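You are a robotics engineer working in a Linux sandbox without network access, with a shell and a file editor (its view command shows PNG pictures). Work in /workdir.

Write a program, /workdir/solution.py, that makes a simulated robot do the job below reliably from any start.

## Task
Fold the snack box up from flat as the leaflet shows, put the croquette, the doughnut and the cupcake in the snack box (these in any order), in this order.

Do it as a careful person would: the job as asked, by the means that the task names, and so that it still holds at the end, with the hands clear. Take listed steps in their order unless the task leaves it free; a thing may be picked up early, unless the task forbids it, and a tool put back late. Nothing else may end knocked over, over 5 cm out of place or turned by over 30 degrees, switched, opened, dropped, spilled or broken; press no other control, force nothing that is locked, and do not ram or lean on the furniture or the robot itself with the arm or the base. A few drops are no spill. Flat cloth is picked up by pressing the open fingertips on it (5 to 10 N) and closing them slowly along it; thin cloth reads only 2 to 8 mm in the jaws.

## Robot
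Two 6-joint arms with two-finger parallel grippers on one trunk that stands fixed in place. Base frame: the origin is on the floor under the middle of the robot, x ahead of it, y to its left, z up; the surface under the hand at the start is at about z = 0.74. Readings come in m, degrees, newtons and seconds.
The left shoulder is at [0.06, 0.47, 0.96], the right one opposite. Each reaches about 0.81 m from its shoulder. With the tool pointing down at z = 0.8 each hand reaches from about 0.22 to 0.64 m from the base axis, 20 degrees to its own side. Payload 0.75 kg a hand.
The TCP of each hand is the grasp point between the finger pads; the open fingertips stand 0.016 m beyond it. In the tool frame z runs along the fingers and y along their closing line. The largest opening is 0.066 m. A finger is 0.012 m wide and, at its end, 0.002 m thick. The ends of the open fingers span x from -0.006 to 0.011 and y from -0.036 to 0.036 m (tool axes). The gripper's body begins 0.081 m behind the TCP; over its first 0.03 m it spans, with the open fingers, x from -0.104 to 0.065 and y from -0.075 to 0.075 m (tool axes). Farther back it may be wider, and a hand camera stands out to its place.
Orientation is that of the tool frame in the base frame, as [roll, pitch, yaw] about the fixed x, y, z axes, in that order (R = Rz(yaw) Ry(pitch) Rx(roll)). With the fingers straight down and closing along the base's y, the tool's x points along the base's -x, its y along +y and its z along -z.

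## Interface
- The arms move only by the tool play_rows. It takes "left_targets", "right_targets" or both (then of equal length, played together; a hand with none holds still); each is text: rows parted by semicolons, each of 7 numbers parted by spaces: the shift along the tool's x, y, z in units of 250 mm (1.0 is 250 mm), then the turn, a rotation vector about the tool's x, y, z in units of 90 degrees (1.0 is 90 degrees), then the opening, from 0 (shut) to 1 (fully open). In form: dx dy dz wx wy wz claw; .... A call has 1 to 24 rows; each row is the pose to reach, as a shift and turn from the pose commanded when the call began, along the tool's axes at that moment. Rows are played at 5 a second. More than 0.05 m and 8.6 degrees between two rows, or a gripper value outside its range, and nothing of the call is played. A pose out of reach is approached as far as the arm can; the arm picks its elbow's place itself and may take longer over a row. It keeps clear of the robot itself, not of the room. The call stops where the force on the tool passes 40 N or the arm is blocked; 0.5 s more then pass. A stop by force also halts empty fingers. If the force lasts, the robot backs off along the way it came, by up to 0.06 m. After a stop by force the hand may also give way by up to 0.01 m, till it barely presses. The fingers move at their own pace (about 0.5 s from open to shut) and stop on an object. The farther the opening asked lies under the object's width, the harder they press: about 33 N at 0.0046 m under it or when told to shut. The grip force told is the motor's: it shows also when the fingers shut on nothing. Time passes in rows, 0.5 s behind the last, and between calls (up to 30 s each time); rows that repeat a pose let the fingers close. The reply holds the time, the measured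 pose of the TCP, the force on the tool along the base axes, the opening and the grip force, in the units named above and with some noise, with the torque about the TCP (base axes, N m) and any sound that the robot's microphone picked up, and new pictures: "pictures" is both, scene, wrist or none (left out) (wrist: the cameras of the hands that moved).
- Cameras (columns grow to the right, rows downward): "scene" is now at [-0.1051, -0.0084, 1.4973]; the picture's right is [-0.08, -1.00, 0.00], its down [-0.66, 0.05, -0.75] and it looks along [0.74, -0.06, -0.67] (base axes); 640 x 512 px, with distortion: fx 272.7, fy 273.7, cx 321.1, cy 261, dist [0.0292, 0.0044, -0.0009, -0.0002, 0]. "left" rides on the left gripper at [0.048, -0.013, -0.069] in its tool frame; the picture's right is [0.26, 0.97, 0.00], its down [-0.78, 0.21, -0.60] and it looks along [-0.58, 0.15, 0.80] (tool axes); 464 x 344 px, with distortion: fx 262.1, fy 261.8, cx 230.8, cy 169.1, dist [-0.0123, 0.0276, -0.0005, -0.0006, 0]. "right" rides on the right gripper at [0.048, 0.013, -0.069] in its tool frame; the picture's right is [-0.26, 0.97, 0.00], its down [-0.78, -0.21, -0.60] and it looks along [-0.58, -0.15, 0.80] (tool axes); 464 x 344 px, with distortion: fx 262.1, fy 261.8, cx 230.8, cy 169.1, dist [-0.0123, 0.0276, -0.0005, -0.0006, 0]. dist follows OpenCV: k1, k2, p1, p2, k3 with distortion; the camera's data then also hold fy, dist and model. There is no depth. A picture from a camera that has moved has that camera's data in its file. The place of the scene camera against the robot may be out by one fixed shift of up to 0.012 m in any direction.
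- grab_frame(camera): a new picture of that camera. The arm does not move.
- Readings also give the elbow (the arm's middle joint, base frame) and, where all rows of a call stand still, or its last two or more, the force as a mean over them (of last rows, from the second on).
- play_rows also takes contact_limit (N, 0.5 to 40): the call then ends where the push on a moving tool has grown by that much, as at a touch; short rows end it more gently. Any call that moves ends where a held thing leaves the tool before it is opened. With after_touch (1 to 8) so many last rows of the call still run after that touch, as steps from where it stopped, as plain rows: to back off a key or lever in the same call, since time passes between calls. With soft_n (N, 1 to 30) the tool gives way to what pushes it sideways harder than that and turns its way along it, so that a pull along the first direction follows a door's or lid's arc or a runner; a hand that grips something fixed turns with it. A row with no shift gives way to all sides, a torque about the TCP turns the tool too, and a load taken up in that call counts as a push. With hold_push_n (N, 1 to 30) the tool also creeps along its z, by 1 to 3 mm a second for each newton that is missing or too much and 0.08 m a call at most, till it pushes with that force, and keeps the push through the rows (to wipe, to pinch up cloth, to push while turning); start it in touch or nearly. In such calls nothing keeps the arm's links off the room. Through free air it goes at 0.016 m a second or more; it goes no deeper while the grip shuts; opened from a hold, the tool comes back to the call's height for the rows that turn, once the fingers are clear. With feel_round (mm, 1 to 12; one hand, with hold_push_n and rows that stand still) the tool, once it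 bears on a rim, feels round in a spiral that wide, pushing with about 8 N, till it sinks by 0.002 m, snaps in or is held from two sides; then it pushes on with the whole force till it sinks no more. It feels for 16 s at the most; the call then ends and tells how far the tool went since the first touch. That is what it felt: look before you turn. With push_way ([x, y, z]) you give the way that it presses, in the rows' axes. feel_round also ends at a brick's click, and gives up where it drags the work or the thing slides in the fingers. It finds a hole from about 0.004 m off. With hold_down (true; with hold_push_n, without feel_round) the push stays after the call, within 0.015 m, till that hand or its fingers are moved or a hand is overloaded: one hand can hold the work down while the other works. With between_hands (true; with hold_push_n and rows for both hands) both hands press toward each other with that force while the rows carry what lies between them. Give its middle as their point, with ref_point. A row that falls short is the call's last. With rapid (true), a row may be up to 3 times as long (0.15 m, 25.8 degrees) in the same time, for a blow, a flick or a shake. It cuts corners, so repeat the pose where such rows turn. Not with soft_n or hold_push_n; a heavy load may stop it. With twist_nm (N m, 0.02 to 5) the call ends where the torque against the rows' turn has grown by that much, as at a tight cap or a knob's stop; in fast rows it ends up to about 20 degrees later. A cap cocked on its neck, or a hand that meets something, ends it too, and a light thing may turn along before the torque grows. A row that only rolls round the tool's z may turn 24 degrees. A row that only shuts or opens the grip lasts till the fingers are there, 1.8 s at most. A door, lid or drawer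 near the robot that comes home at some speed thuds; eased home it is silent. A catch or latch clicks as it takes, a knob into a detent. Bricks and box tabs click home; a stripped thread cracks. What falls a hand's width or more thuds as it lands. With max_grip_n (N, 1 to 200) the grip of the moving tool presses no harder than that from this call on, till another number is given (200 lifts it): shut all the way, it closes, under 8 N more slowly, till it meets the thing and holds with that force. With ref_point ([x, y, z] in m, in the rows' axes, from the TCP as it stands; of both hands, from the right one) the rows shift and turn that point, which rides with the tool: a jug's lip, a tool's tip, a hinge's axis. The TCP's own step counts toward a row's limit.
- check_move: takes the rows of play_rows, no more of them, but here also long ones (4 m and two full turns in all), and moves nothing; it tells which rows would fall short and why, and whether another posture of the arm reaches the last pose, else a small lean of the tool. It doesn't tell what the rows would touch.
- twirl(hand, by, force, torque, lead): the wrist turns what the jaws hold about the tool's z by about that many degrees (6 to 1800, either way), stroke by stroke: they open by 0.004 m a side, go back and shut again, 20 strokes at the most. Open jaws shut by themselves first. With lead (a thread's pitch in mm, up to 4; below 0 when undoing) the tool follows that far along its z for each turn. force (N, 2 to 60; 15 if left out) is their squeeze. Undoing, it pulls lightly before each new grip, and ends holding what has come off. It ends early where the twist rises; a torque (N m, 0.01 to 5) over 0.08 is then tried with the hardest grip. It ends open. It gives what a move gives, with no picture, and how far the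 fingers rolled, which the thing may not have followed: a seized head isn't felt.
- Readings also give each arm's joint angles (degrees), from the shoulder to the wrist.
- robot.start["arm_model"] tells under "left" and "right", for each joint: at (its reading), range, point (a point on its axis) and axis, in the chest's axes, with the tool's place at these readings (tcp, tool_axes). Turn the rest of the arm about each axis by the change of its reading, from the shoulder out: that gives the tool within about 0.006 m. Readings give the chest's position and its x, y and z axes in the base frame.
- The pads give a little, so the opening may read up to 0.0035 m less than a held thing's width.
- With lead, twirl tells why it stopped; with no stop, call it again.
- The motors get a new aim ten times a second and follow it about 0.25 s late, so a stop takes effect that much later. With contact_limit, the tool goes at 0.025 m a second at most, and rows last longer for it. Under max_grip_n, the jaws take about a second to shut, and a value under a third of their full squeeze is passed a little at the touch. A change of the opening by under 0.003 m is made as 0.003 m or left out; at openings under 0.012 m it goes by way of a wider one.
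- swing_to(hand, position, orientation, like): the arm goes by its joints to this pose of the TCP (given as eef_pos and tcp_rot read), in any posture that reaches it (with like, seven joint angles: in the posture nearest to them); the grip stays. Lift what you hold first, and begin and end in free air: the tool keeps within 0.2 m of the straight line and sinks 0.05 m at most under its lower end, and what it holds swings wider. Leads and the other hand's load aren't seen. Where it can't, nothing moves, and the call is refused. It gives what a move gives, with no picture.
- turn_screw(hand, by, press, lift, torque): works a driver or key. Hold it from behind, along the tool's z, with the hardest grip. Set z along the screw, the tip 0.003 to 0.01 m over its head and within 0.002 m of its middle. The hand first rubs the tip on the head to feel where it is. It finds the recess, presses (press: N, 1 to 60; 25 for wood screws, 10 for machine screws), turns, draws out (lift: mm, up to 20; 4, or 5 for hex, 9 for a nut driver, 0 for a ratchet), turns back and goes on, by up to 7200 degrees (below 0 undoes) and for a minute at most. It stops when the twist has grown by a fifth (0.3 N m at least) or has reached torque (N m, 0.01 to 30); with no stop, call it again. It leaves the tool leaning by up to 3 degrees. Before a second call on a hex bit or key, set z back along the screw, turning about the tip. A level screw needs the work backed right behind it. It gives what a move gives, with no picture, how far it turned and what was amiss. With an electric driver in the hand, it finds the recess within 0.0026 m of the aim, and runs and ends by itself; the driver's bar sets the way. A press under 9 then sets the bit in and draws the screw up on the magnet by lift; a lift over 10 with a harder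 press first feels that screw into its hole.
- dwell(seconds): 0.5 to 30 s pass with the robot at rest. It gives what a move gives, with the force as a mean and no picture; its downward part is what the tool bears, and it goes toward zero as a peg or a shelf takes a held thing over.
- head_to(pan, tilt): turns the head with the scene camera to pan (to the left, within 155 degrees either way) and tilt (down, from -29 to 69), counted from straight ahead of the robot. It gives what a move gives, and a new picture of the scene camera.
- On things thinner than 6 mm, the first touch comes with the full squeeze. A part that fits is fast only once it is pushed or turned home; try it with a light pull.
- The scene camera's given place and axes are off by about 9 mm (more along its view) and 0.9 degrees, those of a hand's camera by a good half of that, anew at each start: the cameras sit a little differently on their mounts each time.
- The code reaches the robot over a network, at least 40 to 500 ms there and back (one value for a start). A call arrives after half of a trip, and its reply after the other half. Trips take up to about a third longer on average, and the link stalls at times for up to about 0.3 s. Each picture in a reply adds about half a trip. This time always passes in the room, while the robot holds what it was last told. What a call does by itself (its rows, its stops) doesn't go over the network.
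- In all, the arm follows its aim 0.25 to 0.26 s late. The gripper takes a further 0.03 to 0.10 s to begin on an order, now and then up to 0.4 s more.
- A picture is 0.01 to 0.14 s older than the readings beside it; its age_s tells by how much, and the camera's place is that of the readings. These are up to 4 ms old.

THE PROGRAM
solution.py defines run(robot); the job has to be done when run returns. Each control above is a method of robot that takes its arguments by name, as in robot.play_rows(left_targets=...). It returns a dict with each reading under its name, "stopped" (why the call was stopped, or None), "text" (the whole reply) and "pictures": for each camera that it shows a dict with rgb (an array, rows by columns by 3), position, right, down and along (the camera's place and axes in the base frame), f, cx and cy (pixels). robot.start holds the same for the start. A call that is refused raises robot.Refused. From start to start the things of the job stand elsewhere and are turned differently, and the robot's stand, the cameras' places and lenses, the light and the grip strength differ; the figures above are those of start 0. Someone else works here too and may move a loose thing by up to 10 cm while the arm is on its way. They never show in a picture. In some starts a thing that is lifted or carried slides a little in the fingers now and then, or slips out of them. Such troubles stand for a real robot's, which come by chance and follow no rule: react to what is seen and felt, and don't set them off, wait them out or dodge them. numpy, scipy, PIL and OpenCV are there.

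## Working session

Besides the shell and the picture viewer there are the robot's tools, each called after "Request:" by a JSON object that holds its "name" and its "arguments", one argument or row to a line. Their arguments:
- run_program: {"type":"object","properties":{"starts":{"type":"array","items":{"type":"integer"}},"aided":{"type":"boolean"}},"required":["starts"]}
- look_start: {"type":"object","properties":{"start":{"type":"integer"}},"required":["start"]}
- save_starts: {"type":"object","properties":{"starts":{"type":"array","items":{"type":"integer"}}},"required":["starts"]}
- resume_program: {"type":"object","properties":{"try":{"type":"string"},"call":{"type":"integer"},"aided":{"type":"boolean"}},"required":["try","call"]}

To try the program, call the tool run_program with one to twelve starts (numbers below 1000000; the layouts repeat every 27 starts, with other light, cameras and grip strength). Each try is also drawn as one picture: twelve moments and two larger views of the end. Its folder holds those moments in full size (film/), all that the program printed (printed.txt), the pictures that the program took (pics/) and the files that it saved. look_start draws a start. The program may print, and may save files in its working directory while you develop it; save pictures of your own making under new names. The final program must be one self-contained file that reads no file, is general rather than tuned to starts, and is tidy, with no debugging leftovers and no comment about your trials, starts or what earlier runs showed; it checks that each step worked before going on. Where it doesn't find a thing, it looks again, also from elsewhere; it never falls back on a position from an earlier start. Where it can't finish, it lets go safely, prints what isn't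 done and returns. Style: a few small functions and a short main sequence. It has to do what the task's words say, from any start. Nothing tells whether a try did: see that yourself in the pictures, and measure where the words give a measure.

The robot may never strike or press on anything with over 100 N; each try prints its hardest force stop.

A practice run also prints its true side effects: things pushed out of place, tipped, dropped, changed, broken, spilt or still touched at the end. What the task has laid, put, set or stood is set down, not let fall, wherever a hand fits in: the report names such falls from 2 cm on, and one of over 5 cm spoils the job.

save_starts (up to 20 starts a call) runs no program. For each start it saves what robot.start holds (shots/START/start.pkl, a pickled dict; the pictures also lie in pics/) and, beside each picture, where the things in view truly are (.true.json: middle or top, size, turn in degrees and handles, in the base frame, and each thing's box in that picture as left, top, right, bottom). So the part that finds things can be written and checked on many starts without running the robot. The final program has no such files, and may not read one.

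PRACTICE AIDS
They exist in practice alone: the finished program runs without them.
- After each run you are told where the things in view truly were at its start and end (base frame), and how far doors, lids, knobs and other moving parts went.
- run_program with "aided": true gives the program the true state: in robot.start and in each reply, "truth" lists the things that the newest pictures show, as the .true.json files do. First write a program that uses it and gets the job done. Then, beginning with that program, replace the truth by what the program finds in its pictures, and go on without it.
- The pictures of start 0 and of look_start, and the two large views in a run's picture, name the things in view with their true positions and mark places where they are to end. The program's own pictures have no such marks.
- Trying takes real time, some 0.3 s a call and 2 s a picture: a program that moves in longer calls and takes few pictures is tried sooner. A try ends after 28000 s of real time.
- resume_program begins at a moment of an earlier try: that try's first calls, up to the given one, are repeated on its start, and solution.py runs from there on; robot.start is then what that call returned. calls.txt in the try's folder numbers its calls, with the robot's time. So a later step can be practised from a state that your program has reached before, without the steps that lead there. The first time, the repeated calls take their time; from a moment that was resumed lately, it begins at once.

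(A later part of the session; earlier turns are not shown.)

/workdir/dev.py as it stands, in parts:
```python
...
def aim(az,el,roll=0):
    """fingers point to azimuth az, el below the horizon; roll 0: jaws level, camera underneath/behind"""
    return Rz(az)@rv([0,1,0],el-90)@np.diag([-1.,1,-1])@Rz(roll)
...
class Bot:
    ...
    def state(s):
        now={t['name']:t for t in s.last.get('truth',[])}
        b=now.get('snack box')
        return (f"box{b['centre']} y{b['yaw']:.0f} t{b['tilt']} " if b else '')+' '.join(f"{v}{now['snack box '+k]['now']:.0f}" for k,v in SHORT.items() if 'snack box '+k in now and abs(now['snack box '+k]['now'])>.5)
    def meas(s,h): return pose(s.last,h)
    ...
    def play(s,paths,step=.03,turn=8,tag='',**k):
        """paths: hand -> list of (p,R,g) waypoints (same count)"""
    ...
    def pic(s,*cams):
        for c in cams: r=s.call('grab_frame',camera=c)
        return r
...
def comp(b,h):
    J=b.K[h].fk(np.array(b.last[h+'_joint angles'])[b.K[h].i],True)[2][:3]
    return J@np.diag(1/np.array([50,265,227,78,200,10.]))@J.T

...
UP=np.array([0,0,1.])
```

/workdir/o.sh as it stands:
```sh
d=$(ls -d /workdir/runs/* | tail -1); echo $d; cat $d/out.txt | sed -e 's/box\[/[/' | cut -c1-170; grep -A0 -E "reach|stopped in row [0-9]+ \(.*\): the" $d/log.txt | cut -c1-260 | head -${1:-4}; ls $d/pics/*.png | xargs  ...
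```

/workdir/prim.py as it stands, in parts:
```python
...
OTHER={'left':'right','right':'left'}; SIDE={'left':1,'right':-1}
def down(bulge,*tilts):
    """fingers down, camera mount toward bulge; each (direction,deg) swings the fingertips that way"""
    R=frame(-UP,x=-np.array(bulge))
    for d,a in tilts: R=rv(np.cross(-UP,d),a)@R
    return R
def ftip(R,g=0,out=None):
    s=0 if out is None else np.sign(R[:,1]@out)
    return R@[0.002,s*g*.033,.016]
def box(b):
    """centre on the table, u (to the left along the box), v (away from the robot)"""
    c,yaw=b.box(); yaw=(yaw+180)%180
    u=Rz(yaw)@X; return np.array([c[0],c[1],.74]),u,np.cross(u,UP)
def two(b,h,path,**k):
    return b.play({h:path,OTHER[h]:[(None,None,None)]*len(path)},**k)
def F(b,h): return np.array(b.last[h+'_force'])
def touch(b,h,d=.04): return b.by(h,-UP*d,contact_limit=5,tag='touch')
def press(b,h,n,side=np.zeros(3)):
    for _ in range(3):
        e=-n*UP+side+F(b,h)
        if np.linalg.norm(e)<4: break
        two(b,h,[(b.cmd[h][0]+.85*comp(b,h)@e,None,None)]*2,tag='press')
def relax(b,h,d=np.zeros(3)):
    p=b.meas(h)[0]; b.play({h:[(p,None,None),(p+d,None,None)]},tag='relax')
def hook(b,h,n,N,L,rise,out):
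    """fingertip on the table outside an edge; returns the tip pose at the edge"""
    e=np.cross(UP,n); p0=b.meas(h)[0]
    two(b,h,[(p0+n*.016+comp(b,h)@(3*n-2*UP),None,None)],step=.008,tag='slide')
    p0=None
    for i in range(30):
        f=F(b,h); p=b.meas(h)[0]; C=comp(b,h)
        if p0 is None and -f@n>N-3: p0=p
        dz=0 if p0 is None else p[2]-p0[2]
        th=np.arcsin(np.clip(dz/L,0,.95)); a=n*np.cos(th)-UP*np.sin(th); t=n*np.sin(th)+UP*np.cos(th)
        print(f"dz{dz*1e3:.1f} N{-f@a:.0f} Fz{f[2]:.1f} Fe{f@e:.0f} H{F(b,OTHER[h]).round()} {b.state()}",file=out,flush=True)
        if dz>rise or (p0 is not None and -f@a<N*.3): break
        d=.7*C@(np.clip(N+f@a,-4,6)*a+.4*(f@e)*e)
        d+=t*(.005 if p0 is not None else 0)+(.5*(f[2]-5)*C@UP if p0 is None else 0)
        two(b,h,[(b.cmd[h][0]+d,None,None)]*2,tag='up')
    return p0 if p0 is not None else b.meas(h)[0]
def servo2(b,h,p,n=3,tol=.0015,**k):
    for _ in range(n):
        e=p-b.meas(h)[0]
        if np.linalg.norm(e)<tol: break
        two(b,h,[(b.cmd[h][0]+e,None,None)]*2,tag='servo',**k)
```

Request:
{"name": "run_program", "arguments": {
  "starts": [6],
  "aided": true
}}

```text
start 6: the program crashed; ended at 72 s after 48 calls; force stops 2, the hardest at 49 N; side effects: snack box is still touched; snack box back is still touched; snack box right back ear is still touched; picture: runs/020_start6/film.png
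truly, at the start (base frame, m): snack box middle [0.392, 0.104, 0.741], turned -93.0 degrees; croquette middle [0.49, -0.304, 0.759], turned -103.0 degrees; snack box inside top [0.396, 0.104, 0.743], turned -93.0 degrees; doughnut middle [0.407, -0.285, 0.756], turned -103.0 degrees; cupcake middle [0.321, -0.265, 0.763], turned -103.0 degrees; cake tray middle [0.407, -0.285, 0.746], turned -103.0 degrees; snack box right front ear middle [0.295, -0.015, 0.741], turned to 0.0 degrees (shut 90.0, open 0.0); snack box front wall middle [0.301, 0.109, 0.741], turned to 0.0 degrees (shut 90.0, open 0.0); snack box right outer wall middle [0.384, -0.018, 0.741], turned to 0.0 degrees (shut 90.0, open 0.0); snack box right wall top middle [0.383, -0.046, 0.741], turned to 0.0 degrees (shut 90.0, open 0.0); snack box right inner wall middle [0.381, -0.073, 0.741], turned to 0.0 degrees (shut 90.0, open 0.0); snack box right back ear middle [0.473, -0.025, 0.741], turned to 0.0 degrees (shut 90.0, open 0.0); snack box left front ear middle [0.31, 0.233, 0.741], turned to 0.0 degrees (shut 90.0, open 0.0); snack box back wall middle [0.482, 0.098, 0.741], turned to 0.0 degrees (shut 90.0, open 0.0); snack box left outer wall middle [0.399, 0.226, 0.741], turned to 0.0 degrees (shut 90.0, open 0.0); snack box left wall top middle [0.401, 0.254, 0.741], turned to 0.0 degrees (shut 90.0, open 0.0)
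truly, at the end (base frame, m): snack box middle [0.399, 0.126, 0.818], turned -149.0 degrees; croquette middle [0.49, -0.304, 0.759], turned -103.0 degrees; snack box inside top [0.401, 0.123, 0.819], turned -149.0 degrees; doughnut middle [0.407, -0.285, 0.756], turned -103.0 degrees; cupcake middle [0.321, -0.265, 0.763], turned -103.0 degrees; snack box back wall middle [0.44, 0.047, 0.806], turned to 0.7 degrees (shut 90.0, open 0.0); snack box left back ear middle [0.54, 0.108, 0.764], turned to 0.1 degrees (shut 90.0, open 0.0); snack box left outer wall middle [0.498, 0.185, 0.777], turned to 0.1 degrees (shut 90.0, open 0.0); snack box right outer wall middle [0.299, 0.068, 0.86], turned to 0.0 degrees (shut 90.0, open 0.0); snack box front wall middle [0.357, 0.206, 0.831], turned to -0.4 degrees (shut 90.0, open 0.0); snack box left wall top middle [0.52, 0.198, 0.768], turned to -0.0 degrees (shut 90.0, open 0.0); snack box right back ear middle [0.339, -0.011, 0.848], turned to 0.1 degrees (shut 90.0, open 0.0); snack box right wall top middle [0.277, 0.055, 0.869], turned to 0.9 degrees (shut 90.0, open 0.0); snack box left inner wall middle [0.542, 0.211, 0.759], turned to -0.0 degrees (shut 90.0, open 0.0); snack box right front ear middle [0.257, 0.145, 0.873], turned to 1.0 degrees (shut 90.0, open 0.0); snack box right inner wall middle [0.256, 0.042, 0.879], turned to -0.0 degrees (shut 90.0, open 0.0)
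truly, parts that move: snack box right front ear turns from 90 (shut) to 0 (open) degrees: 0 at the start, 0 to 1.2 on the way, 1 at the end; snack box front wall turns from 90 (shut) to 0 (open) degrees: 0 at the start, -0.9 to 0 on the way, -0.4 at the end; snack box right outer wall turns from 90 (shut) to 0 (open) degrees: 0 at the start, -0.1 to 1.1 on the way, 0 at the end; snack box right wall top turns from 90 (shut) to 0 (open) degrees: 0 at the start, 0 to 1.3 on the way, 0.9 at the end; snack box right inner wall turns from 90 (shut) to 0 (open) degrees: 0 at the start, 0 to 0 on the way, -0 at the end; snack box right back ear turns from 90 (shut) to 0 (open) degrees: 0 at the start, -0.1 to 1.1 on the way, 0.1 at the end; snack box left front ear turns from 90 (shut) to 0 (open) degrees: 0 at the start, 0 to 0 on the way, 0 at the end; snack box back wall turns from 90 (shut) to 0 (open) degrees: 0 at the start, 0 to 1.3 on the way, 0.7 at the end
out of reach
```

```bash
cd /workdir; ./o.sh
```

```text
/workdir/runs/020_start6
dz0.0 N5 Fz2.0 Fe2 H[1. 1. 2.] [0.397, 0.11, 0.743] y-94 t1 rfe1 rbe1 ro1 rt1
dz0.0 N5 Fz0.7 Fe0 H[ 3. -0.  0.] [0.405, 0.107, 0.744] y-97 t1 rfe1 rbe1 ro1 rt1
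dz0.0 N6 Fz1.7 Fe2 H[ 5.  0. -1.] [0.41, 0.104, 0.744] y-101 t1 rfe1 rbe1 ro1 rt1
dz0.0 N8 Fz2.1 Fe1 H[ 4. -0.  0.] [0.415, 0.102, 0.744] y-104 t1 rfe1 rbe1 ro1 rt1
dz0.0 N7 Fz2.1 Fe2 H[ 5. -2.  1.] [0.421, 0.1, 0.744] y-111 t1 rfe1 rbe1 rt1
dz0.0 N8 Fz0.8 Fe3 H[ 5. -2. -0.] [0.425, 0.099, 0.744] y-116 t1 rfe1 rbe1 rt1
dz0.0 N9 Fz2.7 Fe4 H[ 4. -2.  1.] [0.428, 0.098, 0.743] y-121 t1 rfe1 rbe1 rt1
dz0.0 N8 Fz0.6 Fe4 H[ 5. -2. -1.] [0.43, 0.097, 0.743] y-128 t1 F-1 rfe1 rbe1 ro1 rt1
dz0.0 N6 Fz0.6 Fe3 H[ 4. -2.  1.] [0.432, 0.097, 0.743] y-133 t1 F-1 rfe1 rbe1 ro1 rt1
dz0.0 N6 Fz1.4 Fe3 H[ 3. -2. -0.] [0.432, 0.097, 0.744] y-139 t1 F-1 B1 rfe1 rbe1 rt1
dz0.0 N5 Fz0.0 Fe3 H[ 2. -2.  0.] [0.43, 0.099, 0.744] y-146 t2 F-1 B1 rfe1 rt1
dz0.0 N4 Fz0.4 Fe3 H[ 2. -2.  1.] [0.425, 0.102, 0.744] y-153 t2 B1 rfe1 rt1
dz0.0 N4 Fz0.4 Fe3 H[ 0. -1. -1.] [0.422, 0.104, 0.744] y-154 t1 B1 rfe1 rt1
dz0.0 N2 Fz1.1 Fe2 H[ 1. -0.  1.] [0.417, 0.107, 0.744] y-154 t1 B1 rfe1 rt1
dz0.0 N4 Fz1.5 Fe1 H[0. 1. 1.] [0.417, 0.107, 0.744] y-154 t1 B1 rfe1 rt1
dz0.0 N3 Fz1.3 Fe0 H[ 1. -0.  0.] [0.417, 0.107, 0.744] y-154 t1 B1 rfe1 rt1
dz0.0 N3 Fz0.2 Fe0 H[ 0. -0.  1.] [0.417, 0.107, 0.744] y-154 t1 B1 rfe1 rt1
dz0.0 N4 Fz1.0 Fe0 H[ 0. -1.  1.] [0.417, 0.107, 0.744] y-154 t1 B1 rfe1 rt1
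dz0.0 N4 Fz1.1 Fe2 H[1. 0. 1.] [0.417, 0.107, 0.744] y-154 t1 B1 rfe1 rt1
dz0.0 N3 Fz1.1 Fe1 H[ 1. -0.  0.] [0.416, 0.108, 0.744] y-154 t1 B1 rfe1 rt1
dz0.0 N2 Fz0.6 Fe0 H[ 0. -0.  0.] [0.416, 0.108, 0.744] y-154 t1 B1 rfe1 rt1
dz0.0 N2 Fz0.7 Fe-0 H[ 2. -0.  1.] [0.416, 0.108, 0.744] y-154 t1 B1 rfe1 rt1
dz0.0 N3 Fz1.1 Fe0 H[ 1. -0.  0.] [0.416, 0.108, 0.744] y-154 t1 B1 rfe1 rt1
dz0.0 N2 Fz1.0 Fe1 H[0. 0. 0.] [0.416, 0.108, 0.744] y-153 t1 B1 rfe1 rt1
dz0.0 N4 Fz1.7 Fe1 H[ 0. -0.  0.] [0.416, 0.108, 0.744] y-153 t1 B1 rfe1 rt1
dz0.0 N2 Fz0.9 Fe0 H[1. 0. 1.] [0.416, 0.108, 0.744] y-153 t1 B1 rfe1 rt1
dz0.0 N4 Fz1.3 Fe1 H[ 1. -0.  2.] [0.415, 0.108, 0.744] y-153 t1 B1 rfe1 rt1
dz0.0 N3 Fz0.8 Fe0 H[ 1. -1.  1.] [0.415, 0.108, 0.744] y-153 t1 B1 rfe1 rt1
dz0.0 N4 Fz0.6 Fe1 H[-0. -0.  1.] [0.415, 0.108, 0.744] y-153 t1 B1 rfe1 rt1
dz0.0 N4 Fz1.6 Fe-1 H[ 1. -1.  1.] [0.415, 0.108, 0.744] y-153 t1 B1 rfe1 rt1
rest [0.415, 0.108, 0.744] y-153 t1 B1 rfe1 rt1
swept [0.005 0.    0.003] [-5.   0.9  0.2] [0.415, 0.109, 0.744] y-153 t1 B1 rfe1 rt1
servo [-0.003  0.002 -0.004] [ 2.4 -0.4 -1.5] [0.414, 0.109, 0.744] y-153 t1 B1 rfe1 rt1
done [0.413, 0.11, 0.813] y-152 t15 B1 rfe1 rt1
#6 press l:[298 136 763] e[0 0 0] F[0 0 2] o66 r:[411  82 754] e[0 0 0] F[-1  0  2] o0 | box[0.395, 0.109, 0.741] y-94 t0  stopped in row 4 (right hand): the force on the tool passed its limit at 40 N (the readings are from after the stop); the commanded pose 
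--
#8 press l:[298 136 763] e[0 0 0] F[-1 -1  1] o66 r:[412  83 756] e[0 0 0] F[-2 -1  6] o0 | box[0.395, 0.111, 0.743] y-94 t1 rfe1 rbe1 ro1 rt1 stopped in row 2 (right hand): the force on the tool passed its limit at 49 N (the readings are from after the stop);
--
000_left.png 000_right.png 000_scene.png 002_scene.png 056_scene.png 
```

```bash
cd /workdir; head -9 runs/020_start6/log.txt | cut -c1-200; ls runs/020_start6/film
```

```text
#1  l:[300 297 950] e[ 0 -3  0] F[ 2 -2  0] o66 r:[ 333 -201  949] e[ 3 -1 -1] F[3 2 0] o0 | box[0.392, 0.104, 0.741] y-93 t0  
#3  l:[299 137 789] e[ 4 -2  7] F[0 0 1] o66 r:[408  77 773] e[ 1 -6 -4] F[-2 -5  1] o0 | box[0.392, 0.104, 0.741] y-93 t0  
#4 touch l:[298 137 788] e[ 3 -2  6] F[-1 -1  0] o66 r:[411  80 756] e[ 4 -2  0] F[0 2 2] o0 | box[0.394, 0.107, 0.741] y-94 t0  stopped in row 2 (right hand): touch
#5 touch l:[298 136 763] e[ 3 -3  0] F[0 1 1] o66 r:[410  80 756] e[ 4 -2  0] F[0 0 0] o0 | box[0.394, 0.107, 0.741] y-94 t0  stopped in row 2 (left hand): touch
#6 press l:[298 136 763] e[0 0 0] F[0 0 2] o66 r:[411  82 754] e[0 0 0] F[-1  0  2] o0 | box[0.395, 0.109, 0.741] y-94 t0  stopped in row 4 (right hand): the force on the tool passed its limit at 40 N
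#7 press l:[298 136 763] e[0 0 0] F[ 0  0 -1] o66 r:[411  83 754] e[37  8 52] F[ 0 -9 24] o0 | box[0.395, 0.111, 0.741] y-94 t0  
#8 press l:[298 136 763] e[0 0 0] F[-1 -1  1] o66 r:[412  83 756] e[0 0 0] F[-2 -1  6] o0 | box[0.395, 0.111, 0.743] y-94 t1 rfe1 rbe1 ro1 rt1 stopped in row 2 (right hand): the force on the tool pass
#9 slide l:[312 138 763] e[-9 -2  0] F[-5  2  2] o66 r:[414  83 756] e[ 2 -1  0] F[1 1 2] o0 | box[0.397, 0.11, 0.743] y-94 t1 rfe1 rbe1 ro1 rt1 
#10 up l:[321 142 763] e[-10  -4   0] F[-5  1  1] o66 r:[420  79 756] e[ 8 -5  0] F[3 0 0] o0 | box[0.405, 0.107, 0.744] y-97 t1 rfe1 rbe1 ro1 rt1 
00_0s.png
01_4s.png
02_15s.png
03_21s.png
04_26s.png
05_36s.png
06_41s.png
07_52s.png
08_57s.png
09_62s.png
10_72s.png
11_72s.png
```

View /workdir/runs/020_start6/film.png

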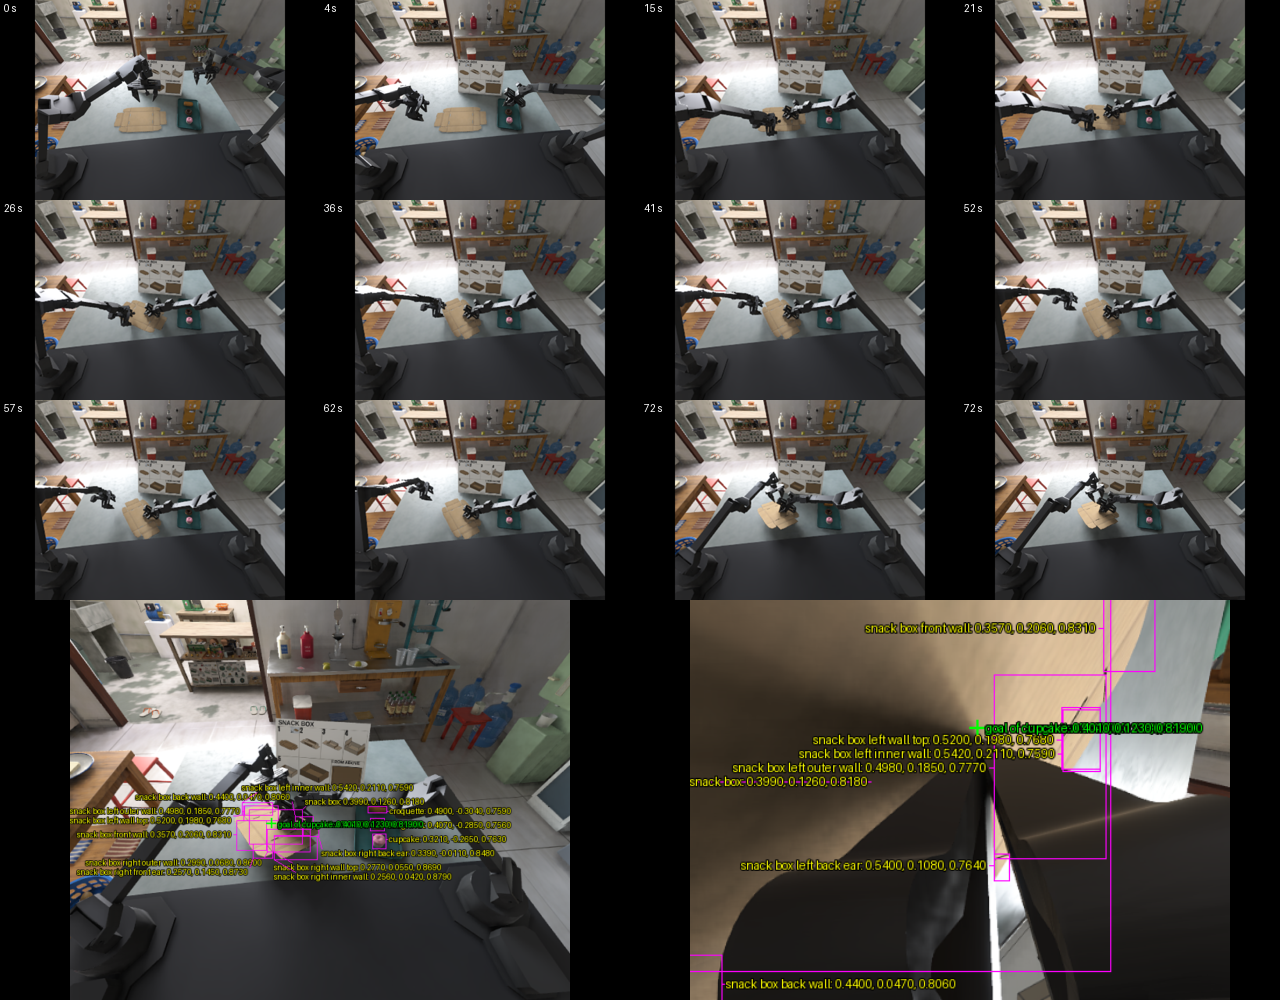

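```bash
cd /workdir
cat > solution.py <<'E'
import sys; sys.path.insert(0,'/workdir')
from prim import *
def run(robot):
    b=Bot(robot); b.both=True; out=open('out.txt','w')
    b.play({'left':[([.3,.3,.95],down(Y),1)],'right':[([.33,-.2,.95],aim(70,55,0),0)]})
    b.pic('scene')
    for el,roll,g in [(55,0,0),(45,0,0),(55,0,.5),(62,90,0),(50,90,0)]:
        c,u,v=box(b); RH=aim(75,el,roll)
        b.play({'right':[(c-u*.01+UP*.05-ftip(RH),RH,g),(c-u*.01+UP*.025-ftip(RH),RH,g)]})
        touch(b,'right'); p0=b.meas('right')[0]; C=comp(b,'right'); s=f'el{el} r{roll} g{g} tipz{(p0+ftip(RH))[2]*1e3-740:.1f}:'
        for H in (8,16,22,27,32):
            r=two(b,'right',[(p0+C@(-H*UP),None,None)]*2,step=.008)
            s+=f" {F(b,'right').round().astype(int)}{((b.meas('right')[0]-p0)*1e3).round(1)[2]}{'STOP' if r['stopped'] else ''}"
            if r['stopped']: break
        s+=f" xy{((b.meas('right')[0]-p0)*1e3).round(1)[:2]}"
        two(b,'right',[(p0,None,None),(p0+UP*.03,None,None)],step=.015)
        print(s,b.state(),file=out,flush=True)
E
python3 fake.py 6
```

```text
fake ok
```

Request:
{"name": "run_program", "arguments": {
  "starts": [6],
  "aided": true
}}

```text
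start 6: the program ran to its end; ended at 78 s after 42 calls; force stops 1, the hardest at 44 N; side effects: none; picture: runs/021_start6/film.png
truly, at the start (base frame, m): snack box middle [0.392, 0.104, 0.741], turned -93.0 degrees; croquette middle [0.49, -0.304, 0.759], turned -103.0 degrees; snack box inside top [0.396, 0.104, 0.743], turned -93.0 degrees; doughnut middle [0.407, -0.285, 0.756], turned -103.0 degrees; cupcake middle [0.321, -0.265, 0.763], turned -103.0 degrees; cake tray middle [0.407, -0.285, 0.746], turned -103.0 degrees; snack box right front ear middle [0.295, -0.015, 0.741], turned to 0.0 degrees (shut 90.0, open 0.0); snack box front wall middle [0.301, 0.109, 0.741], turned to 0.0 degrees (shut 90.0, open 0.0); snack box right outer wall middle [0.384, -0.018, 0.741], turned to 0.0 degrees (shut 90.0, open 0.0); snack box right wall top middle [0.383, -0.046, 0.741], turned to 0.0 degrees (shut 90.0, open 0.0); snack box right inner wall middle [0.381, -0.073, 0.741], turned to 0.0 degrees (shut 90.0, open 0.0); snack box right back ear middle [0.473, -0.025, 0.741], turned to 0.0 degrees (shut 90.0, open 0.0); snack box left front ear middle [0.31, 0.233, 0.741], turned to 0.0 degrees (shut 90.0, open 0.0); snack box back wall middle [0.482, 0.098, 0.741], turned to 0.0 degrees (shut 90.0, open 0.0); snack box left outer wall middle [0.399, 0.226, 0.741], turned to 0.0 degrees (shut 90.0, open 0.0); snack box left wall top middle [0.401, 0.254, 0.741], turned to 0.0 degrees (shut 90.0, open 0.0)
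truly, at the end (base frame, m): snack box middle [0.394, 0.109, 0.741], turned -94.0 degrees; snack box inside top [0.398, 0.109, 0.743], turned -94.0 degrees; doughnut middle [0.407, -0.285, 0.756], turned -103.0 degrees; cupcake middle [0.321, -0.265, 0.763], turned -103.0 degrees; snack box front wall middle [0.304, 0.115, 0.742], turned to 0.2 degrees (shut 90.0, open 0.0); snack box back wall middle [0.485, 0.104, 0.742], turned to 0.0 degrees (shut 90.0, open 0.0); snack box right outer wall middle [0.387, -0.013, 0.742], turned to 0.5 degrees (shut 90.0, open 0.0); snack box right wall top middle [0.385, -0.04, 0.742], turned to -0.0 degrees (shut 90.0, open 0.0); snack box right front ear middle [0.297, -0.009, 0.742], turned to 0.1 degrees (shut 90.0, open 0.0); snack box left outer wall middle [0.402, 0.231, 0.742], turned to 0.1 degrees (shut 90.0, open 0.0); snack box right back ear middle [0.476, -0.02, 0.742], turned to 0.0 degrees (shut 90.0, open 0.0); snack box right inner wall middle [0.383, -0.067, 0.742], turned to -0.0 degrees (shut 90.0, open 0.0); snack box left front ear middle [0.313, 0.239, 0.742], turned to 0.0 degrees (shut 90.0, open 0.0); snack box left wall top middle [0.403, 0.259, 0.742], turned to -0.0 degrees (shut 90.0, open 0.0); snack box left back ear middle [0.491, 0.228, 0.742], turned to 0.2 degrees (shut 90.0, open 0.0); snack box left inner wall middle [0.405, 0.286, 0.742], turned to -0.0 degrees (shut 90.0, open 0.0)
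truly, parts that move: snack box right front ear turns from 90 (shut) to 0 (open) degrees: 0 at the start, 0 to 0.1 on the way, 0.1 at the end; snack box front wall turns from 90 (shut) to 0 (open) degrees: 0 at the start, 0 to 0.2 on the way, 0.2 at the end; snack box right outer wall turns from 90 (shut) to 0 (open) degrees: 0 at the start, 0 to 0.8 on the way, 0.5 at the end; snack box right wall top turns from 90 (shut) to 0 (open) degrees: 0 at the start, 0 to 0 on the way, -0 at the end; snack box right inner wall turns from 90 (shut) to 0 (open) degrees: 0 at the start, 0 to 0 on the way, -0 at the end; snack box right back ear turns from 90 (shut) to 0 (open) degrees: 0 at the start, 0 to 0 on the way, 0 at the end; snack box left front ear turns from 90 (shut) to 0 (open) degrees: 0 at the start, 0 to 0 on the way, 0 at the end; snack box back wall turns from 90 (shut) to 0 (open) degrees: 0 at the start, 0 to 0 on the way, 0 at the end
```

```bash
cd /workdir; cat $(ls -d runs/* | tail -1)/out.txt
```

```text
el55 r0 g0 tipz5.6: [4 5 7]-0.2 [ 2  2 14]-0.6 [-4 -4 24]-0.8 [-4 -8 31]-1.0 [ 0 -1  0]0.0STOP xy[1.8 0.1] box[0.396, 0.108, 0.741] y-93 t0 
el45 r0 g0 tipz7.5: [2 0 6]0.0 [ 1  1 13]0.3 [ 1  1 18]0.2 [ 0  1 23]0.3 [ 0  1 26]0.4 xy[0.9 3.8] box[0.396, 0.108, 0.741] y-93 t0 
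el55 r0 g0.5 tipz5.8: [1 0 9]-0.4 [-1 -3 17]-0.5 [-3 -6 25]-0.9 [-4 -8 32]-1.0 [ -5 -10  37]-0.9 xy[1.8 1.2] box[0.396, 0.109, 0.741] y-93 t0 
el62 r90 g0 tipz2.0: [1 1 8]-0.5 [-1 -2 17]-1.0 [-3 -5 25]-1.3 [-4 -8 30]-1.4 [-3 -8 35]-1.9 xy[2. 2.] box[0.396, 0.11, 0.741] y-94 t0 ro1
el50 r90 g0 tipz2.4: [3 1 7]-0.4 [ 0  1 14]-0.8 [ 3 -2 20]-1.3 [-2 -8 30]-1.3 [-2 -9 33]-1.2 xy[0.5 0.4] box[0.394, 0.109, 0.741] y-94 t0 
```

```bash
cd /workdir
python3 - <<'E'
s=open('prim.py').read()
s=s.replace("""        two(b,h,[(b.cmd[h][0]+.85*comp(b,h)@e,None,None)]*2,tag='press')""","""        two(b,h,[(b.cmd[h][0]+.8*comp(b,h)@e,None,None)]*2,tag='press',step=.008)""")
s=s.replace("if np.linalg.norm(e)<4: break","if np.linalg.norm(e)<3.5: break")
s=s.replace("        if dz>rise or","        if i>8 and p0 is None: raise SystemExit('no edge')\n        if dz>rise or")
open('prim.py','w').write(s)
E
cat > solution.py <<'E'
import sys; sys.path.insert(0,'/workdir')
from prim import *
def wall(b,s,out,over=110):
    c,u,v=box(b); o=s*v; n=-o
    RH=aim(80,48,0); R=down(u,(n,12),(-u,8 if s<0 else 18))
    b.play({'left':[(c+o*.128+u*.02+UP*.08-ftip(R,1,o),R,1),(c+o*.128+u*.02+UP*.02-ftip(R,1,o),R,1)],
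            'right':[(c-u*.005+n*.015+UP*.08-ftip(RH),RH,0),(c-u*.005+n*.015+UP*.03-ftip(RH),RH,0)]})
    touch(b,'right'); touch(b,'left'); press(b,'right',25,5*o)
    p0=hook(b,'left',n,16,.0484,.03,out)
    p=b.meas('left')[0]; hinge=p0+n*.0484+u*.02
    two(b,'left',[(p+o*.012,None,None),(p0+o*.006+UP*.008+u*.02,None,None)],tag='back')
    print('rest',b.state(),file=out)
    C=comp(b,'left'); path=[]
    for th in np.radians([25,40,55,70,85,100,over]):
        r=o*np.cos(th)+UP*np.sin(th); t=n*np.sin(th)+UP*np.cos(th)
        q=hinge+.0484*r-UP*.012 if th<1.4 else hinge+.037*r-t*.0015
        path.append((q+C@(7*n+2*t),None,None))
    two(b,'left',path,tag='sweep',step=.012); print('swept',(b.meas('left')[0]-q).round(4),F(b,'left'),b.state(),file=out)
    servo2(b,'left',q); print('servo',(b.meas('left')[0]-q).round(4),F(b,'left'),b.state(),file=out)
    b.pic('scene')
    two(b,'left',[(q+o*.035,None,None),(q+o*.035+UP*.06,None,None)],tag='away')
    relax(b,'right',UP*.08); print('done',b.state(),file=out,flush=True)
def run(robot):
    b=Bot(robot); b.both=True; out=open('out.txt','w')
    b.play({'left':[([.3,.3,.95],down(Y),1)],'right':[([.33,-.2,.95],aim(70,55,0),0)]})
    b.pic('scene')
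    wall(b,-1,out); wall(b,1,out)
    b.pic('scene','left')
E
```

```text
(no output)
```

Request:
{"name": "run_program", "arguments": {
  "starts": [6],
  "aided": true
}}

```text
start 6: the program crashed; ended at 38 s after 21 calls; force stops 0; side effects: none; picture: runs/022_start6/film.png
truly, at the start (base frame, m): snack box middle [0.392, 0.104, 0.741], turned -93.0 degrees; croquette middle [0.49, -0.304, 0.759], turned -103.0 degrees; snack box inside top [0.396, 0.104, 0.743], turned -93.0 degrees; doughnut middle [0.407, -0.285, 0.756], turned -103.0 degrees; cupcake middle [0.321, -0.265, 0.763], turned -103.0 degrees; cake tray middle [0.407, -0.285, 0.746], turned -103.0 degrees; snack box right front ear middle [0.295, -0.015, 0.741], turned to 0.0 degrees (shut 90.0, open 0.0); snack box front wall middle [0.301, 0.109, 0.741], turned to 0.0 degrees (shut 90.0, open 0.0); snack box right outer wall middle [0.384, -0.018, 0.741], turned to 0.0 degrees (shut 90.0, open 0.0); snack box right wall top middle [0.383, -0.046, 0.741], turned to 0.0 degrees (shut 90.0, open 0.0); snack box right inner wall middle [0.381, -0.073, 0.741], turned to 0.0 degrees (shut 90.0, open 0.0); snack box right back ear middle [0.473, -0.025, 0.741], turned to 0.0 degrees (shut 90.0, open 0.0); snack box left front ear middle [0.31, 0.233, 0.741], turned to 0.0 degrees (shut 90.0, open 0.0); snack box back wall middle [0.482, 0.098, 0.741], turned to 0.0 degrees (shut 90.0, open 0.0); snack box left outer wall middle [0.399, 0.226, 0.741], turned to 0.0 degrees (shut 90.0, open 0.0); snack box left wall top middle [0.401, 0.254, 0.741], turned to 0.0 degrees (shut 90.0, open 0.0)
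truly, at the end (base frame, m): snack box middle [0.398, 0.106, 0.741], turned -95.0 degrees; croquette middle [0.49, -0.304, 0.759], turned -103.0 degrees; snack box inside top [0.402, 0.105, 0.743], turned -95.0 degrees; doughnut middle [0.407, -0.285, 0.756], turned -103.0 degrees; cupcake middle [0.321, -0.265, 0.763], turned -103.0 degrees; snack box front wall middle [0.308, 0.114, 0.742], turned to 0.2 degrees (shut 90.0, open 0.0); snack box left front ear middle [0.32, 0.237, 0.742], turned to 0.0 degrees (shut 90.0, open 0.0); snack box left outer wall middle [0.409, 0.228, 0.742], turned to 0.1 degrees (shut 90.0, open 0.0); snack box left wall top middle [0.411, 0.255, 0.742], turned to -0.0 degrees (shut 90.0, open 0.0); snack box right front ear middle [0.298, -0.01, 0.742], turned to 0.0 degrees (shut 90.0, open 0.0); snack box left inner wall middle [0.414, 0.282, 0.742], turned to -0.0 degrees (shut 90.0, open 0.0); snack box right outer wall middle [0.388, -0.016, 0.742], turned to 0.7 degrees (shut 90.0, open 0.0); snack box back wall middle [0.489, 0.098, 0.742], turned to 0.0 degrees (shut 90.0, open 0.0); snack box right wall top middle [0.385, -0.044, 0.742], turned to -0.0 degrees (shut 90.0, open 0.0); snack box left back ear middle [0.498, 0.222, 0.742], turned to 0.2 degrees (shut 90.0, open 0.0); snack box right inner wall middle [0.383, -0.07, 0.742], turned to -0.0 degrees (shut 90.0, open 0.0)
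truly, parts that move: snack box right front ear turns from 90 (shut) to 0 (open) degrees: 0 at the start, 0 to 0 on the way, 0 at the end; snack box front wall turns from 90 (shut) to 0 (open) degrees: 0 at the start, 0 to 0.9 on the way, 0.2 at the end; snack box right outer wall turns from 90 (shut) to 0 (open) degrees: 0 at the start, 0 to 0.7 on the way, 0.7 at the end; snack box right wall top turns from 90 (shut) to 0 (open) degrees: 0 at the start, 0 to 0 on the way, -0 at the end; snack box right inner wall turns from 90 (shut) to 0 (open) degrees: 0 at the start, 0 to 0 on the way, -0 at the end; snack box right back ear turns from 90 (shut) to 0 (open) degrees: 0 at the start, 0 to 0.1 on the way, 0.1 at the end; snack box left front ear turns from 90 (shut) to 0 (open) degrees: 0 at the start, 0 to 0 on the way, 0 at the end; snack box back wall turns from 90 (shut) to 0 (open) degrees: 0 at the start, 0 to 0 on the way, 0 at the end
out of reach
```

```bash
cd /workdir; ./o.sh
```

```text
/workdir/runs/022_start6
dz0.0 N14 Fz9.9 Fe8 H[ 6. -2. 26.] [0.393, 0.107, 0.741] y-93 t0 
dz0.1 N13 Fz4.1 Fe2 H[ 4. -3. 26.] [0.393, 0.107, 0.741] y-93 t0 
dz0.5 N12 Fz-2.6 Fe-1 H[ 4. -2. 26.] [0.393, 0.107, 0.741] y-94 t0 F1
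dz1.3 N12 Fz-4.1 Fe-1 H[ 3. -0. 26.] [0.398, 0.106, 0.741] y-95 t0 F1 ro1
dz14.0 N0 Fz-2.0 Fe-0 H[ 1.  1. 26.] [0.398, 0.106, 0.742] y-95 t0 ro1
rest [0.398, 0.106, 0.742] y-95 t0 ro1
swept [0.021 0.006 0.005] [-3.1  1.6  0.6] [0.398, 0.106, 0.742] y-95 t0 ro1
servo [-0.002  0.003 -0.002] [ 0.9 -0.6 -2.9] [0.398, 0.106, 0.742] y-95 t0 ro1
      ['right hand out of reach, approached as far as the arm can: row 1 (row 1: the arm would meet the other arm; short by 0.004 m and 0.0 degrees)']
000_left.png 000_right.png 000_scene.png 002_scene.png 024_scene.png 
```

```bash
cd /workdir; cat >> prim.py <<'E'

def ang(b,name): return b.T['snack box '+name]['now']
def hook2(b,h,n,N,L,rise,name,up=.005,H=27,share=.5):
    o=OTHER[h]; e=np.cross(UP,n); s=''
    def step(d,Fh):
        dh=.6*comp(b,o)@(Fh+F(b,o))
        return b.play({h:[(b.cmd[h][0]+d,None,None)]*2,o:[(b.cmd[o][0]+dh,None,None)]*2},step=.008,tag='hook')
    step(n*.016+comp(b,h)@(3*n-2*UP),-H*UP-4*n)
    for i in range(6):
        f=F(b,h)
        if -f@n>N-3 and abs(f@e)<3: break
        step(.8*comp(b,h)@(np.clip(N+f@n,-4,9)*n+(f@e)*e+(f[2]-5)*UP),-H*UP-share*N*n)
    p0=b.meas(h)[0]; ok=False
    for i in range(16):
        f=F(b,h); p=b.meas(h)[0]; dz=p[2]-p0[2]
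        th=np.arcsin(np.clip(dz/L,0,.95)); a=n*np.cos(th)-UP*np.sin(th); t=n*np.sin(th)+UP*np.cos(th)
        s+=f" [{dz*1e3:.1f} {L*1e3*np.sin(np.radians(ang(b,name)))-dz*1e3:+.1f} N{-f@a:.0f} e{f@e:.0f} z{f[2]:.0f}]"
        if -f@a<N*.3: break
        if dz>rise: ok=True; break
        step(.7*comp(b,h)@(np.clip(N+f@a,-4,6)*a+.6*(f@e)*e)+t*up,-H*UP-share*N*n)
    return p0,ok,s
E
cat > solution.py <<'E'
import sys; sys.path.insert(0,'/workdir')
from prim import *
def trial(b,s,out,tilt,lean,N):
    c,u,v=box(b); o=s*v; n=-o
    RH=aim(80,48,0); R=down(u,(n,tilt),(-u,lean))
    b.play({'left':[(c+o*.127+u*.015+UP*.06-ftip(R,1,o),R,1),(c+o*.127+u*.015+UP*.02-ftip(R,1,o),R,1)],
            'right':[(c-u*.015+n*.015+UP*.05-ftip(RH),RH,0),(c-u*.015+n*.015+UP*.03-ftip(RH),RH,0)]})
    touch(b,'right'); touch(b,'left'); press(b,'right',26,3*o)
    p0,ok,t=hook2(b,'left',n,N,.0484,.0125,'front wall' if s<0 else 'back wall')
    print(s,tilt,lean,N,ok,t,F(b,'right').round(),((box(b)[0]-c)*1e3).round()[:2],file=out,flush=True)
    b.play({'left':[(b.meas('left')[0]+o*.01,None,None),(p0+o*.02+UP*.03,None,None)],'right':[(b.meas('right')[0],None,None),(b.meas('right')[0]+UP*.03,None,None)]},step=.02)
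def run(robot):
    b=Bot(robot); b.both=True; b.lax=True; out=open('out.txt','w')
    b.play({'left':[([.3,.3,.95],down(Y),1)],'right':[([.33,-.2,.95],aim(70,55,0),0)]})
    b.pic('scene')
    for tilt,lean,N in [(6,0,20),(12,0,20),(6,10,20),(6,0,14),(20,0,20)]:
        trial(b,-1,out,tilt,lean,N); trial(b,1,out,tilt,lean+5,N)
E
sed -i 's/cut -c1-170/cut -c1-330/' o.sh
```

```text
(no output)
```

Request:
{"name": "run_program", "arguments": {
  "starts": [6],
  "aided": true
}}

```text
start 6: the program ran to its end; ended at 266 s after 165 calls; force stops 1, the hardest at 40 N; side effects: none; picture: runs/023_start6/film.png
truly, at the start (base frame, m): snack box middle [0.392, 0.104, 0.741], turned -93.0 degrees; croquette middle [0.49, -0.304, 0.759], turned -103.0 degrees; snack box inside top [0.396, 0.104, 0.743], turned -93.0 degrees; doughnut middle [0.407, -0.285, 0.756], turned -103.0 degrees; cupcake middle [0.321, -0.265, 0.763], turned -103.0 degrees; cake tray middle [0.407, -0.285, 0.746], turned -103.0 degrees; snack box right front ear middle [0.295, -0.015, 0.741], turned to 0.0 degrees (shut 90.0, open 0.0); snack box front wall middle [0.301, 0.109, 0.741], turned to 0.0 degrees (shut 90.0, open 0.0); snack box right outer wall middle [0.384, -0.018, 0.741], turned to 0.0 degrees (shut 90.0, open 0.0); snack box right wall top middle [0.383, -0.046, 0.741], turned to 0.0 degrees (shut 90.0, open 0.0); snack box right inner wall middle [0.381, -0.073, 0.741], turned to 0.0 degrees (shut 90.0, open 0.0); snack box right back ear middle [0.473, -0.025, 0.741], turned to 0.0 degrees (shut 90.0, open 0.0); snack box left front ear middle [0.31, 0.233, 0.741], turned to 0.0 degrees (shut 90.0, open 0.0); snack box back wall middle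 [0.482, 0.098, 0.741], turned to 0.0 degrees (shut 90.0, open 0.0); snack box left outer wall middle [0.399, 0.226, 0.741], turned to 0.0 degrees (shut 90.0, open 0.0); snack box left wall top middle [0.401, 0.254, 0.741], turned to 0.0 degrees (shut 90.0, open 0.0)
truly, at the end (base frame, m): snack box middle [0.385, 0.21, 0.742], turned -111.0 degrees; croquette middle [0.49, -0.304, 0.759], turned -103.0 degrees; snack box inside top [0.389, 0.208, 0.743], turned -111.0 degrees; doughnut middle [0.407, -0.285, 0.756], turned -103.0 degrees; cupcake middle [0.321, -0.265, 0.763], turned -103.0 degrees; snack box back wall middle [0.47, 0.178, 0.742], turned to -0.0 degrees (shut 90.0, open 0.0); snack box right back ear middle [0.425, 0.062, 0.742], turned to 0.6 degrees (shut 90.0, open 0.0); snack box left back ear middle [0.512, 0.295, 0.742], turned to 0.2 degrees (shut 90.0, open 0.0); snack box right outer wall middle [0.342, 0.095, 0.742], turned to 0.2 degrees (shut 90.0, open 0.0); snack box left outer wall middle [0.428, 0.324, 0.742], turned to 0.1 degrees (shut 90.0, open 0.0); snack box right wall top middle [0.332, 0.069, 0.742], turned to -0.3 degrees (shut 90.0, open 0.0); snack box right inner wall middle [0.323, 0.044, 0.742], turned to -0.1 degrees (shut 90.0, open 0.0); snack box left wall top middle [0.437, 0.35, 0.742], turned to 0.0 degrees (shut 90.0, open 0.0); snack box left inner wall middle [0.447, 0.375, 0.742], turned to 0.0 degrees (shut 90.0, open 0.0); snack box leaflet middle [0.747, -0.087, 0.873], turned -102.0 degrees; snack box front wall middle [0.3, 0.241, 0.742], turned to 0.0 degrees (shut 90.0, open 0.0)
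truly, parts that move: snack box right front ear turns from 90 (shut) to 0 (open) degrees: 0 at the start, 0 to 0.4 on the way, 0.4 at the end; snack box front wall turns from 90 (shut) to 0 (open) degrees: 0 at the start, 0 to 0 on the way, 0 at the end; snack box right outer wall turns from 90 (shut) to 0 (open) degrees: 0 at the start, 0 to 1.1 on the way, 0.2 at the end; snack box right wall top turns from 90 (shut) to 0 (open) degrees: 0 at the start, -0.3 to 0 on the way, -0.3 at the end; snack box right inner wall turns from 90 (shut) to 0 (open) degrees: 0 at the start, -0.1 to 0.1 on the way, -0.1 at the end; snack box right back ear turns from 90 (shut) to 0 (open) degrees: 0 at the start, 0 to 2.2 on the way, 0.6 at the end; snack box left front ear turns from 90 (shut) to 0 (open) degrees: 0 at the start, 0 to 0.3 on the way, 0.2 at the end; snack box back wall turns from 90 (shut) to 0 (open) degrees: 0 at the start, -0.3 to 0.2 on the way, -0 at the end
```

```bash
cd /workdir; ./o.sh
```

```text
/workdir/runs/023_start6
-1 6 0 20 False  [0.0 +0.0 N18 e2 z2] [0.7 -0.7 N-1 e-1 z-1] [-0. -0.  4.] [15.  1.]
1 6 5 20 False  [0.0 -0.2 N0 e1 z0] [-4. -2. 26.] [0. 1.]
-1 12 0 20 False  [0.0 +0.0 N-1 e-1 z-2] [ 7. -6. 30.] [ -6. 114.]
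1 12 5 20 False  [0.0 -0.0 N2 e1 z-0] [ 2.  3. 13.] [0. 0.]
-1 6 10 20 False  [0.0 +0.0 N3 e-0 z0] [ 1.  1. -0.] [0. 0.]
1 6 15 20 False  [0.0 -0.0 N7 e-1 z3] [0.1 -0.1 N8 e1 z1] [0.0 -0.0 N7 e-1 z2] [0.1 -0.1 N7 e-0 z2] [0.0 -0.0 N7 e2 z-1] [0.2 -0.2 N7 e1 z0] [0.3 -0.3 N6 e2 z-2] [0.3 -0.3 N8 e2 z-1] [1.1 -1.1 N7 e2 z-2] [2.8 -2.8 N6 e2 z-1] [ 4. 18. 15.] [-32.   1.]
-1 6 0 14 False  [0.0 +0.0 N-1 e-0 z-3] [ 1. -3.  5.] [0. 0.]
1 6 5 14 False  [0.0 -0.0 N3 e1 z1] [3. 4. 1.] [0. 0.]
-1 20 0 20 True  [0.0 +0.0 N11 e0 z-1] [0.4 -0.4 N18 e0 z-5] [0.8 -0.8 N19 e-0 z-9] [1.1 -1.1 N20 e-1 z-12] [1.3 -1.3 N18 e-0 z-16] [2.0 -2.0 N20 e-0 z-18] [3.3 -3.3 N17 e-2 z-22] [6.6 -6.6 N16 e-2 z-24] [8.6 -8.6 N15 e-1 z-26] [13.4 -13.4 N13 e-4 z-24] [18.  8. 26.] [0. 0.]
1 20 5 20 False  [0.0 -0.0 N6 e-3 z6] [ 4. 11.  9.] [0. 0.]
#13 hook l:[326 138 758] e[0 0 0] F[ 1 -1 -1] o66 r:[364 109 760] e[0 0 0] F[0 0 4] o0 | box[0.407, 0.105, 0.741] y-98 t0 ro1 stopped in row 3 (right hand): the force on the tool passed its limit at 40 N (the readings are from after the stop) (hand on the othe
--
      ['left hand out of reach, approached as far as the arm can: row 1 (row 1: the arm would meet the other arm; short by 0.007 m and 0.0 degrees)']
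--
000_left.png 000_right.png 000_scene.png 002_scene.png 
```

```bash
cd /workdir; sed -n '2,26p' runs/023_start6/log.txt | sed -e 's/stopped in row.*hand)//' -e 's/box\[//' -e 's/ o[0-9]*//g'| cut -c1-190
```

```text
#3  l:[299 127 784] e[2 1 5] F[-1  2  1] r:[406  74 780] e[ 2 -5 -3] F[-2 -4  2] | 0.392, 0.104, 0.741] y-93 t0  
#4 touch l:[299 127 784] e[2 1 4] F[0 1 0] r:[408  76 761] e[ 4 -3  0] F[0 1 2] | 0.393, 0.106, 0.741] y-93 t0  : touch
#5 touch l:[299 126 759] e[2 0 0] F[-1  1  0] r:[408  76 761] e[ 3 -3  0] F[ 0 -1  2] | 0.392, 0.105, 0.741] y-93 t0  : touch
#6 press l:[299 126 759] e[2 0 0] F[-1  0  0] r:[396  85 760] e[19 15 45] F[ 2  1 18] | 0.393, 0.106, 0.741] y-93 t0  
#7 press l:[299 126 759] e[2 0 0] F[0 0 0] r:[388  91 760] e[25 20 58] F[ 1  2 22] | 0.393, 0.106, 0.741] y-93 t0  
#8 press l:[299 126 759] e[2 0 0] F[-1  1  0] r:[371 103 760] e[27 25 65] F[ 1  0 27] | 0.393, 0.106, 0.741] y-93 t0  
#9 hook l:[311 129 758] e[-9 -1  0] F[-8  5  5] r:[369 105 760] e[39 20 66] F[ 3 -1 28] | 0.393, 0.106, 0.741] y-93 t0  
#10 hook l:[315 132 757] e[-31 -14  -2] F[-16   4   5] r:[364 109 759] e[64  9 68] F[ 4 -6 28] | 0.395, 0.106, 0.741] y-94 t0 ro1 
      ['the left wrist leantn something, up to 6 N']
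#11 hook l:[319 135 757] e[-38 -20  -2] F[-16   0   5] r:[364 110 759] e[76  6 71] F[ 8 -5 30] | 0.399, 0.106, 0.741] y-95 t0 ro1 
      ['the left wrist leantn something, up to 10 N']
#12 hook l:[321 136 757] e[-42 -20  -4] F[-18   2   2] r:[364 110 759] e[77  6 70] F[10 -7 30] | 0.401, 0.106, 0.741] y-96 t0 ro1 
      ['the left wrist leantn something, up to 12 N']
#13 hook l:[326 138 758] e[0 0 0] F[ 1 -1 -1] r:[364 109 760] e[0 0 0] F[0 0 4] | 0.407, 0.105, 0.741] y-98 t0 ro1 : the forcen the tool passed its limit at 40 N (the readings are from after
      ['the left wrist leantn something, up to 12 N']
#14  l:[301 138 782] e[ 0  1 -5] F[ 3 -2 -2] r:[364 109 780] e[ -1  -1 -11] F[ 2  3 -4] | 0.407, 0.105, 0.741] y-98 t0 ro1 
#15  l:[318 135 793] e[-186   25   13] F[-1  2  1] r:[363 105 779] e[-25  22  -4] F[ 2  2 -3] | 0.407, 0.105, 0.741] y-98 t0 ro1 
      ['left handutf reach, approached as far as the arm can: row 1 (row 1: the arm would meet thether arm; short by 0.007 m and 0.0 degrees)']
#16 touch l:[318 134 793] e[-186   24   13] F[-2  2  1] r:[364 105 780] e[-25  22  37] F[ 1  3 -2] | 0.407, 0.105, 0.741] y-98 t0 ro1 
      ['right handutf reach, approached as far as the arm can: row 1 (row 1: the arm would meet thether arm; short by 0.019 m and 0.0 degrees)']
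#17 touch l:[318 134 793] e[-186   24   53] F[-2  1  0] r:[364 105 780] e[-25  22  37] F[ 2  3 -2] | 0.407, 0.105, 0.741] y-98 t0 ro1 
      ['left handutf reach, approached as far as the arm can: row 1 (row 1: the arm would meet thether arm; short by 0.02 m and 0.0 degrees)']
#18 press l:[318 134 793] e[-186   24   54] F[-2  2  0] r:[377  92 761] e[-19  36  64] F[0 0 5] | 0.407, 0.105, 0.741] y-98 t0 ro1 
#19 press l:[319 134 793] e[-186   23   54] F[-1  2  1] r:[389  92 761] e[-12  57 100] F[ 0  0 21] | 0.407, 0.105, 0.741] y-98 t0 ro1 
#20 press l:[319 133 793] e[-186   23   53] F[-1  2  0] r:[403  84 761] e[-10  60 107] F[ 0  0 24] | 0.407, 0.105, 0.741] y-98 t0 ro1 
```

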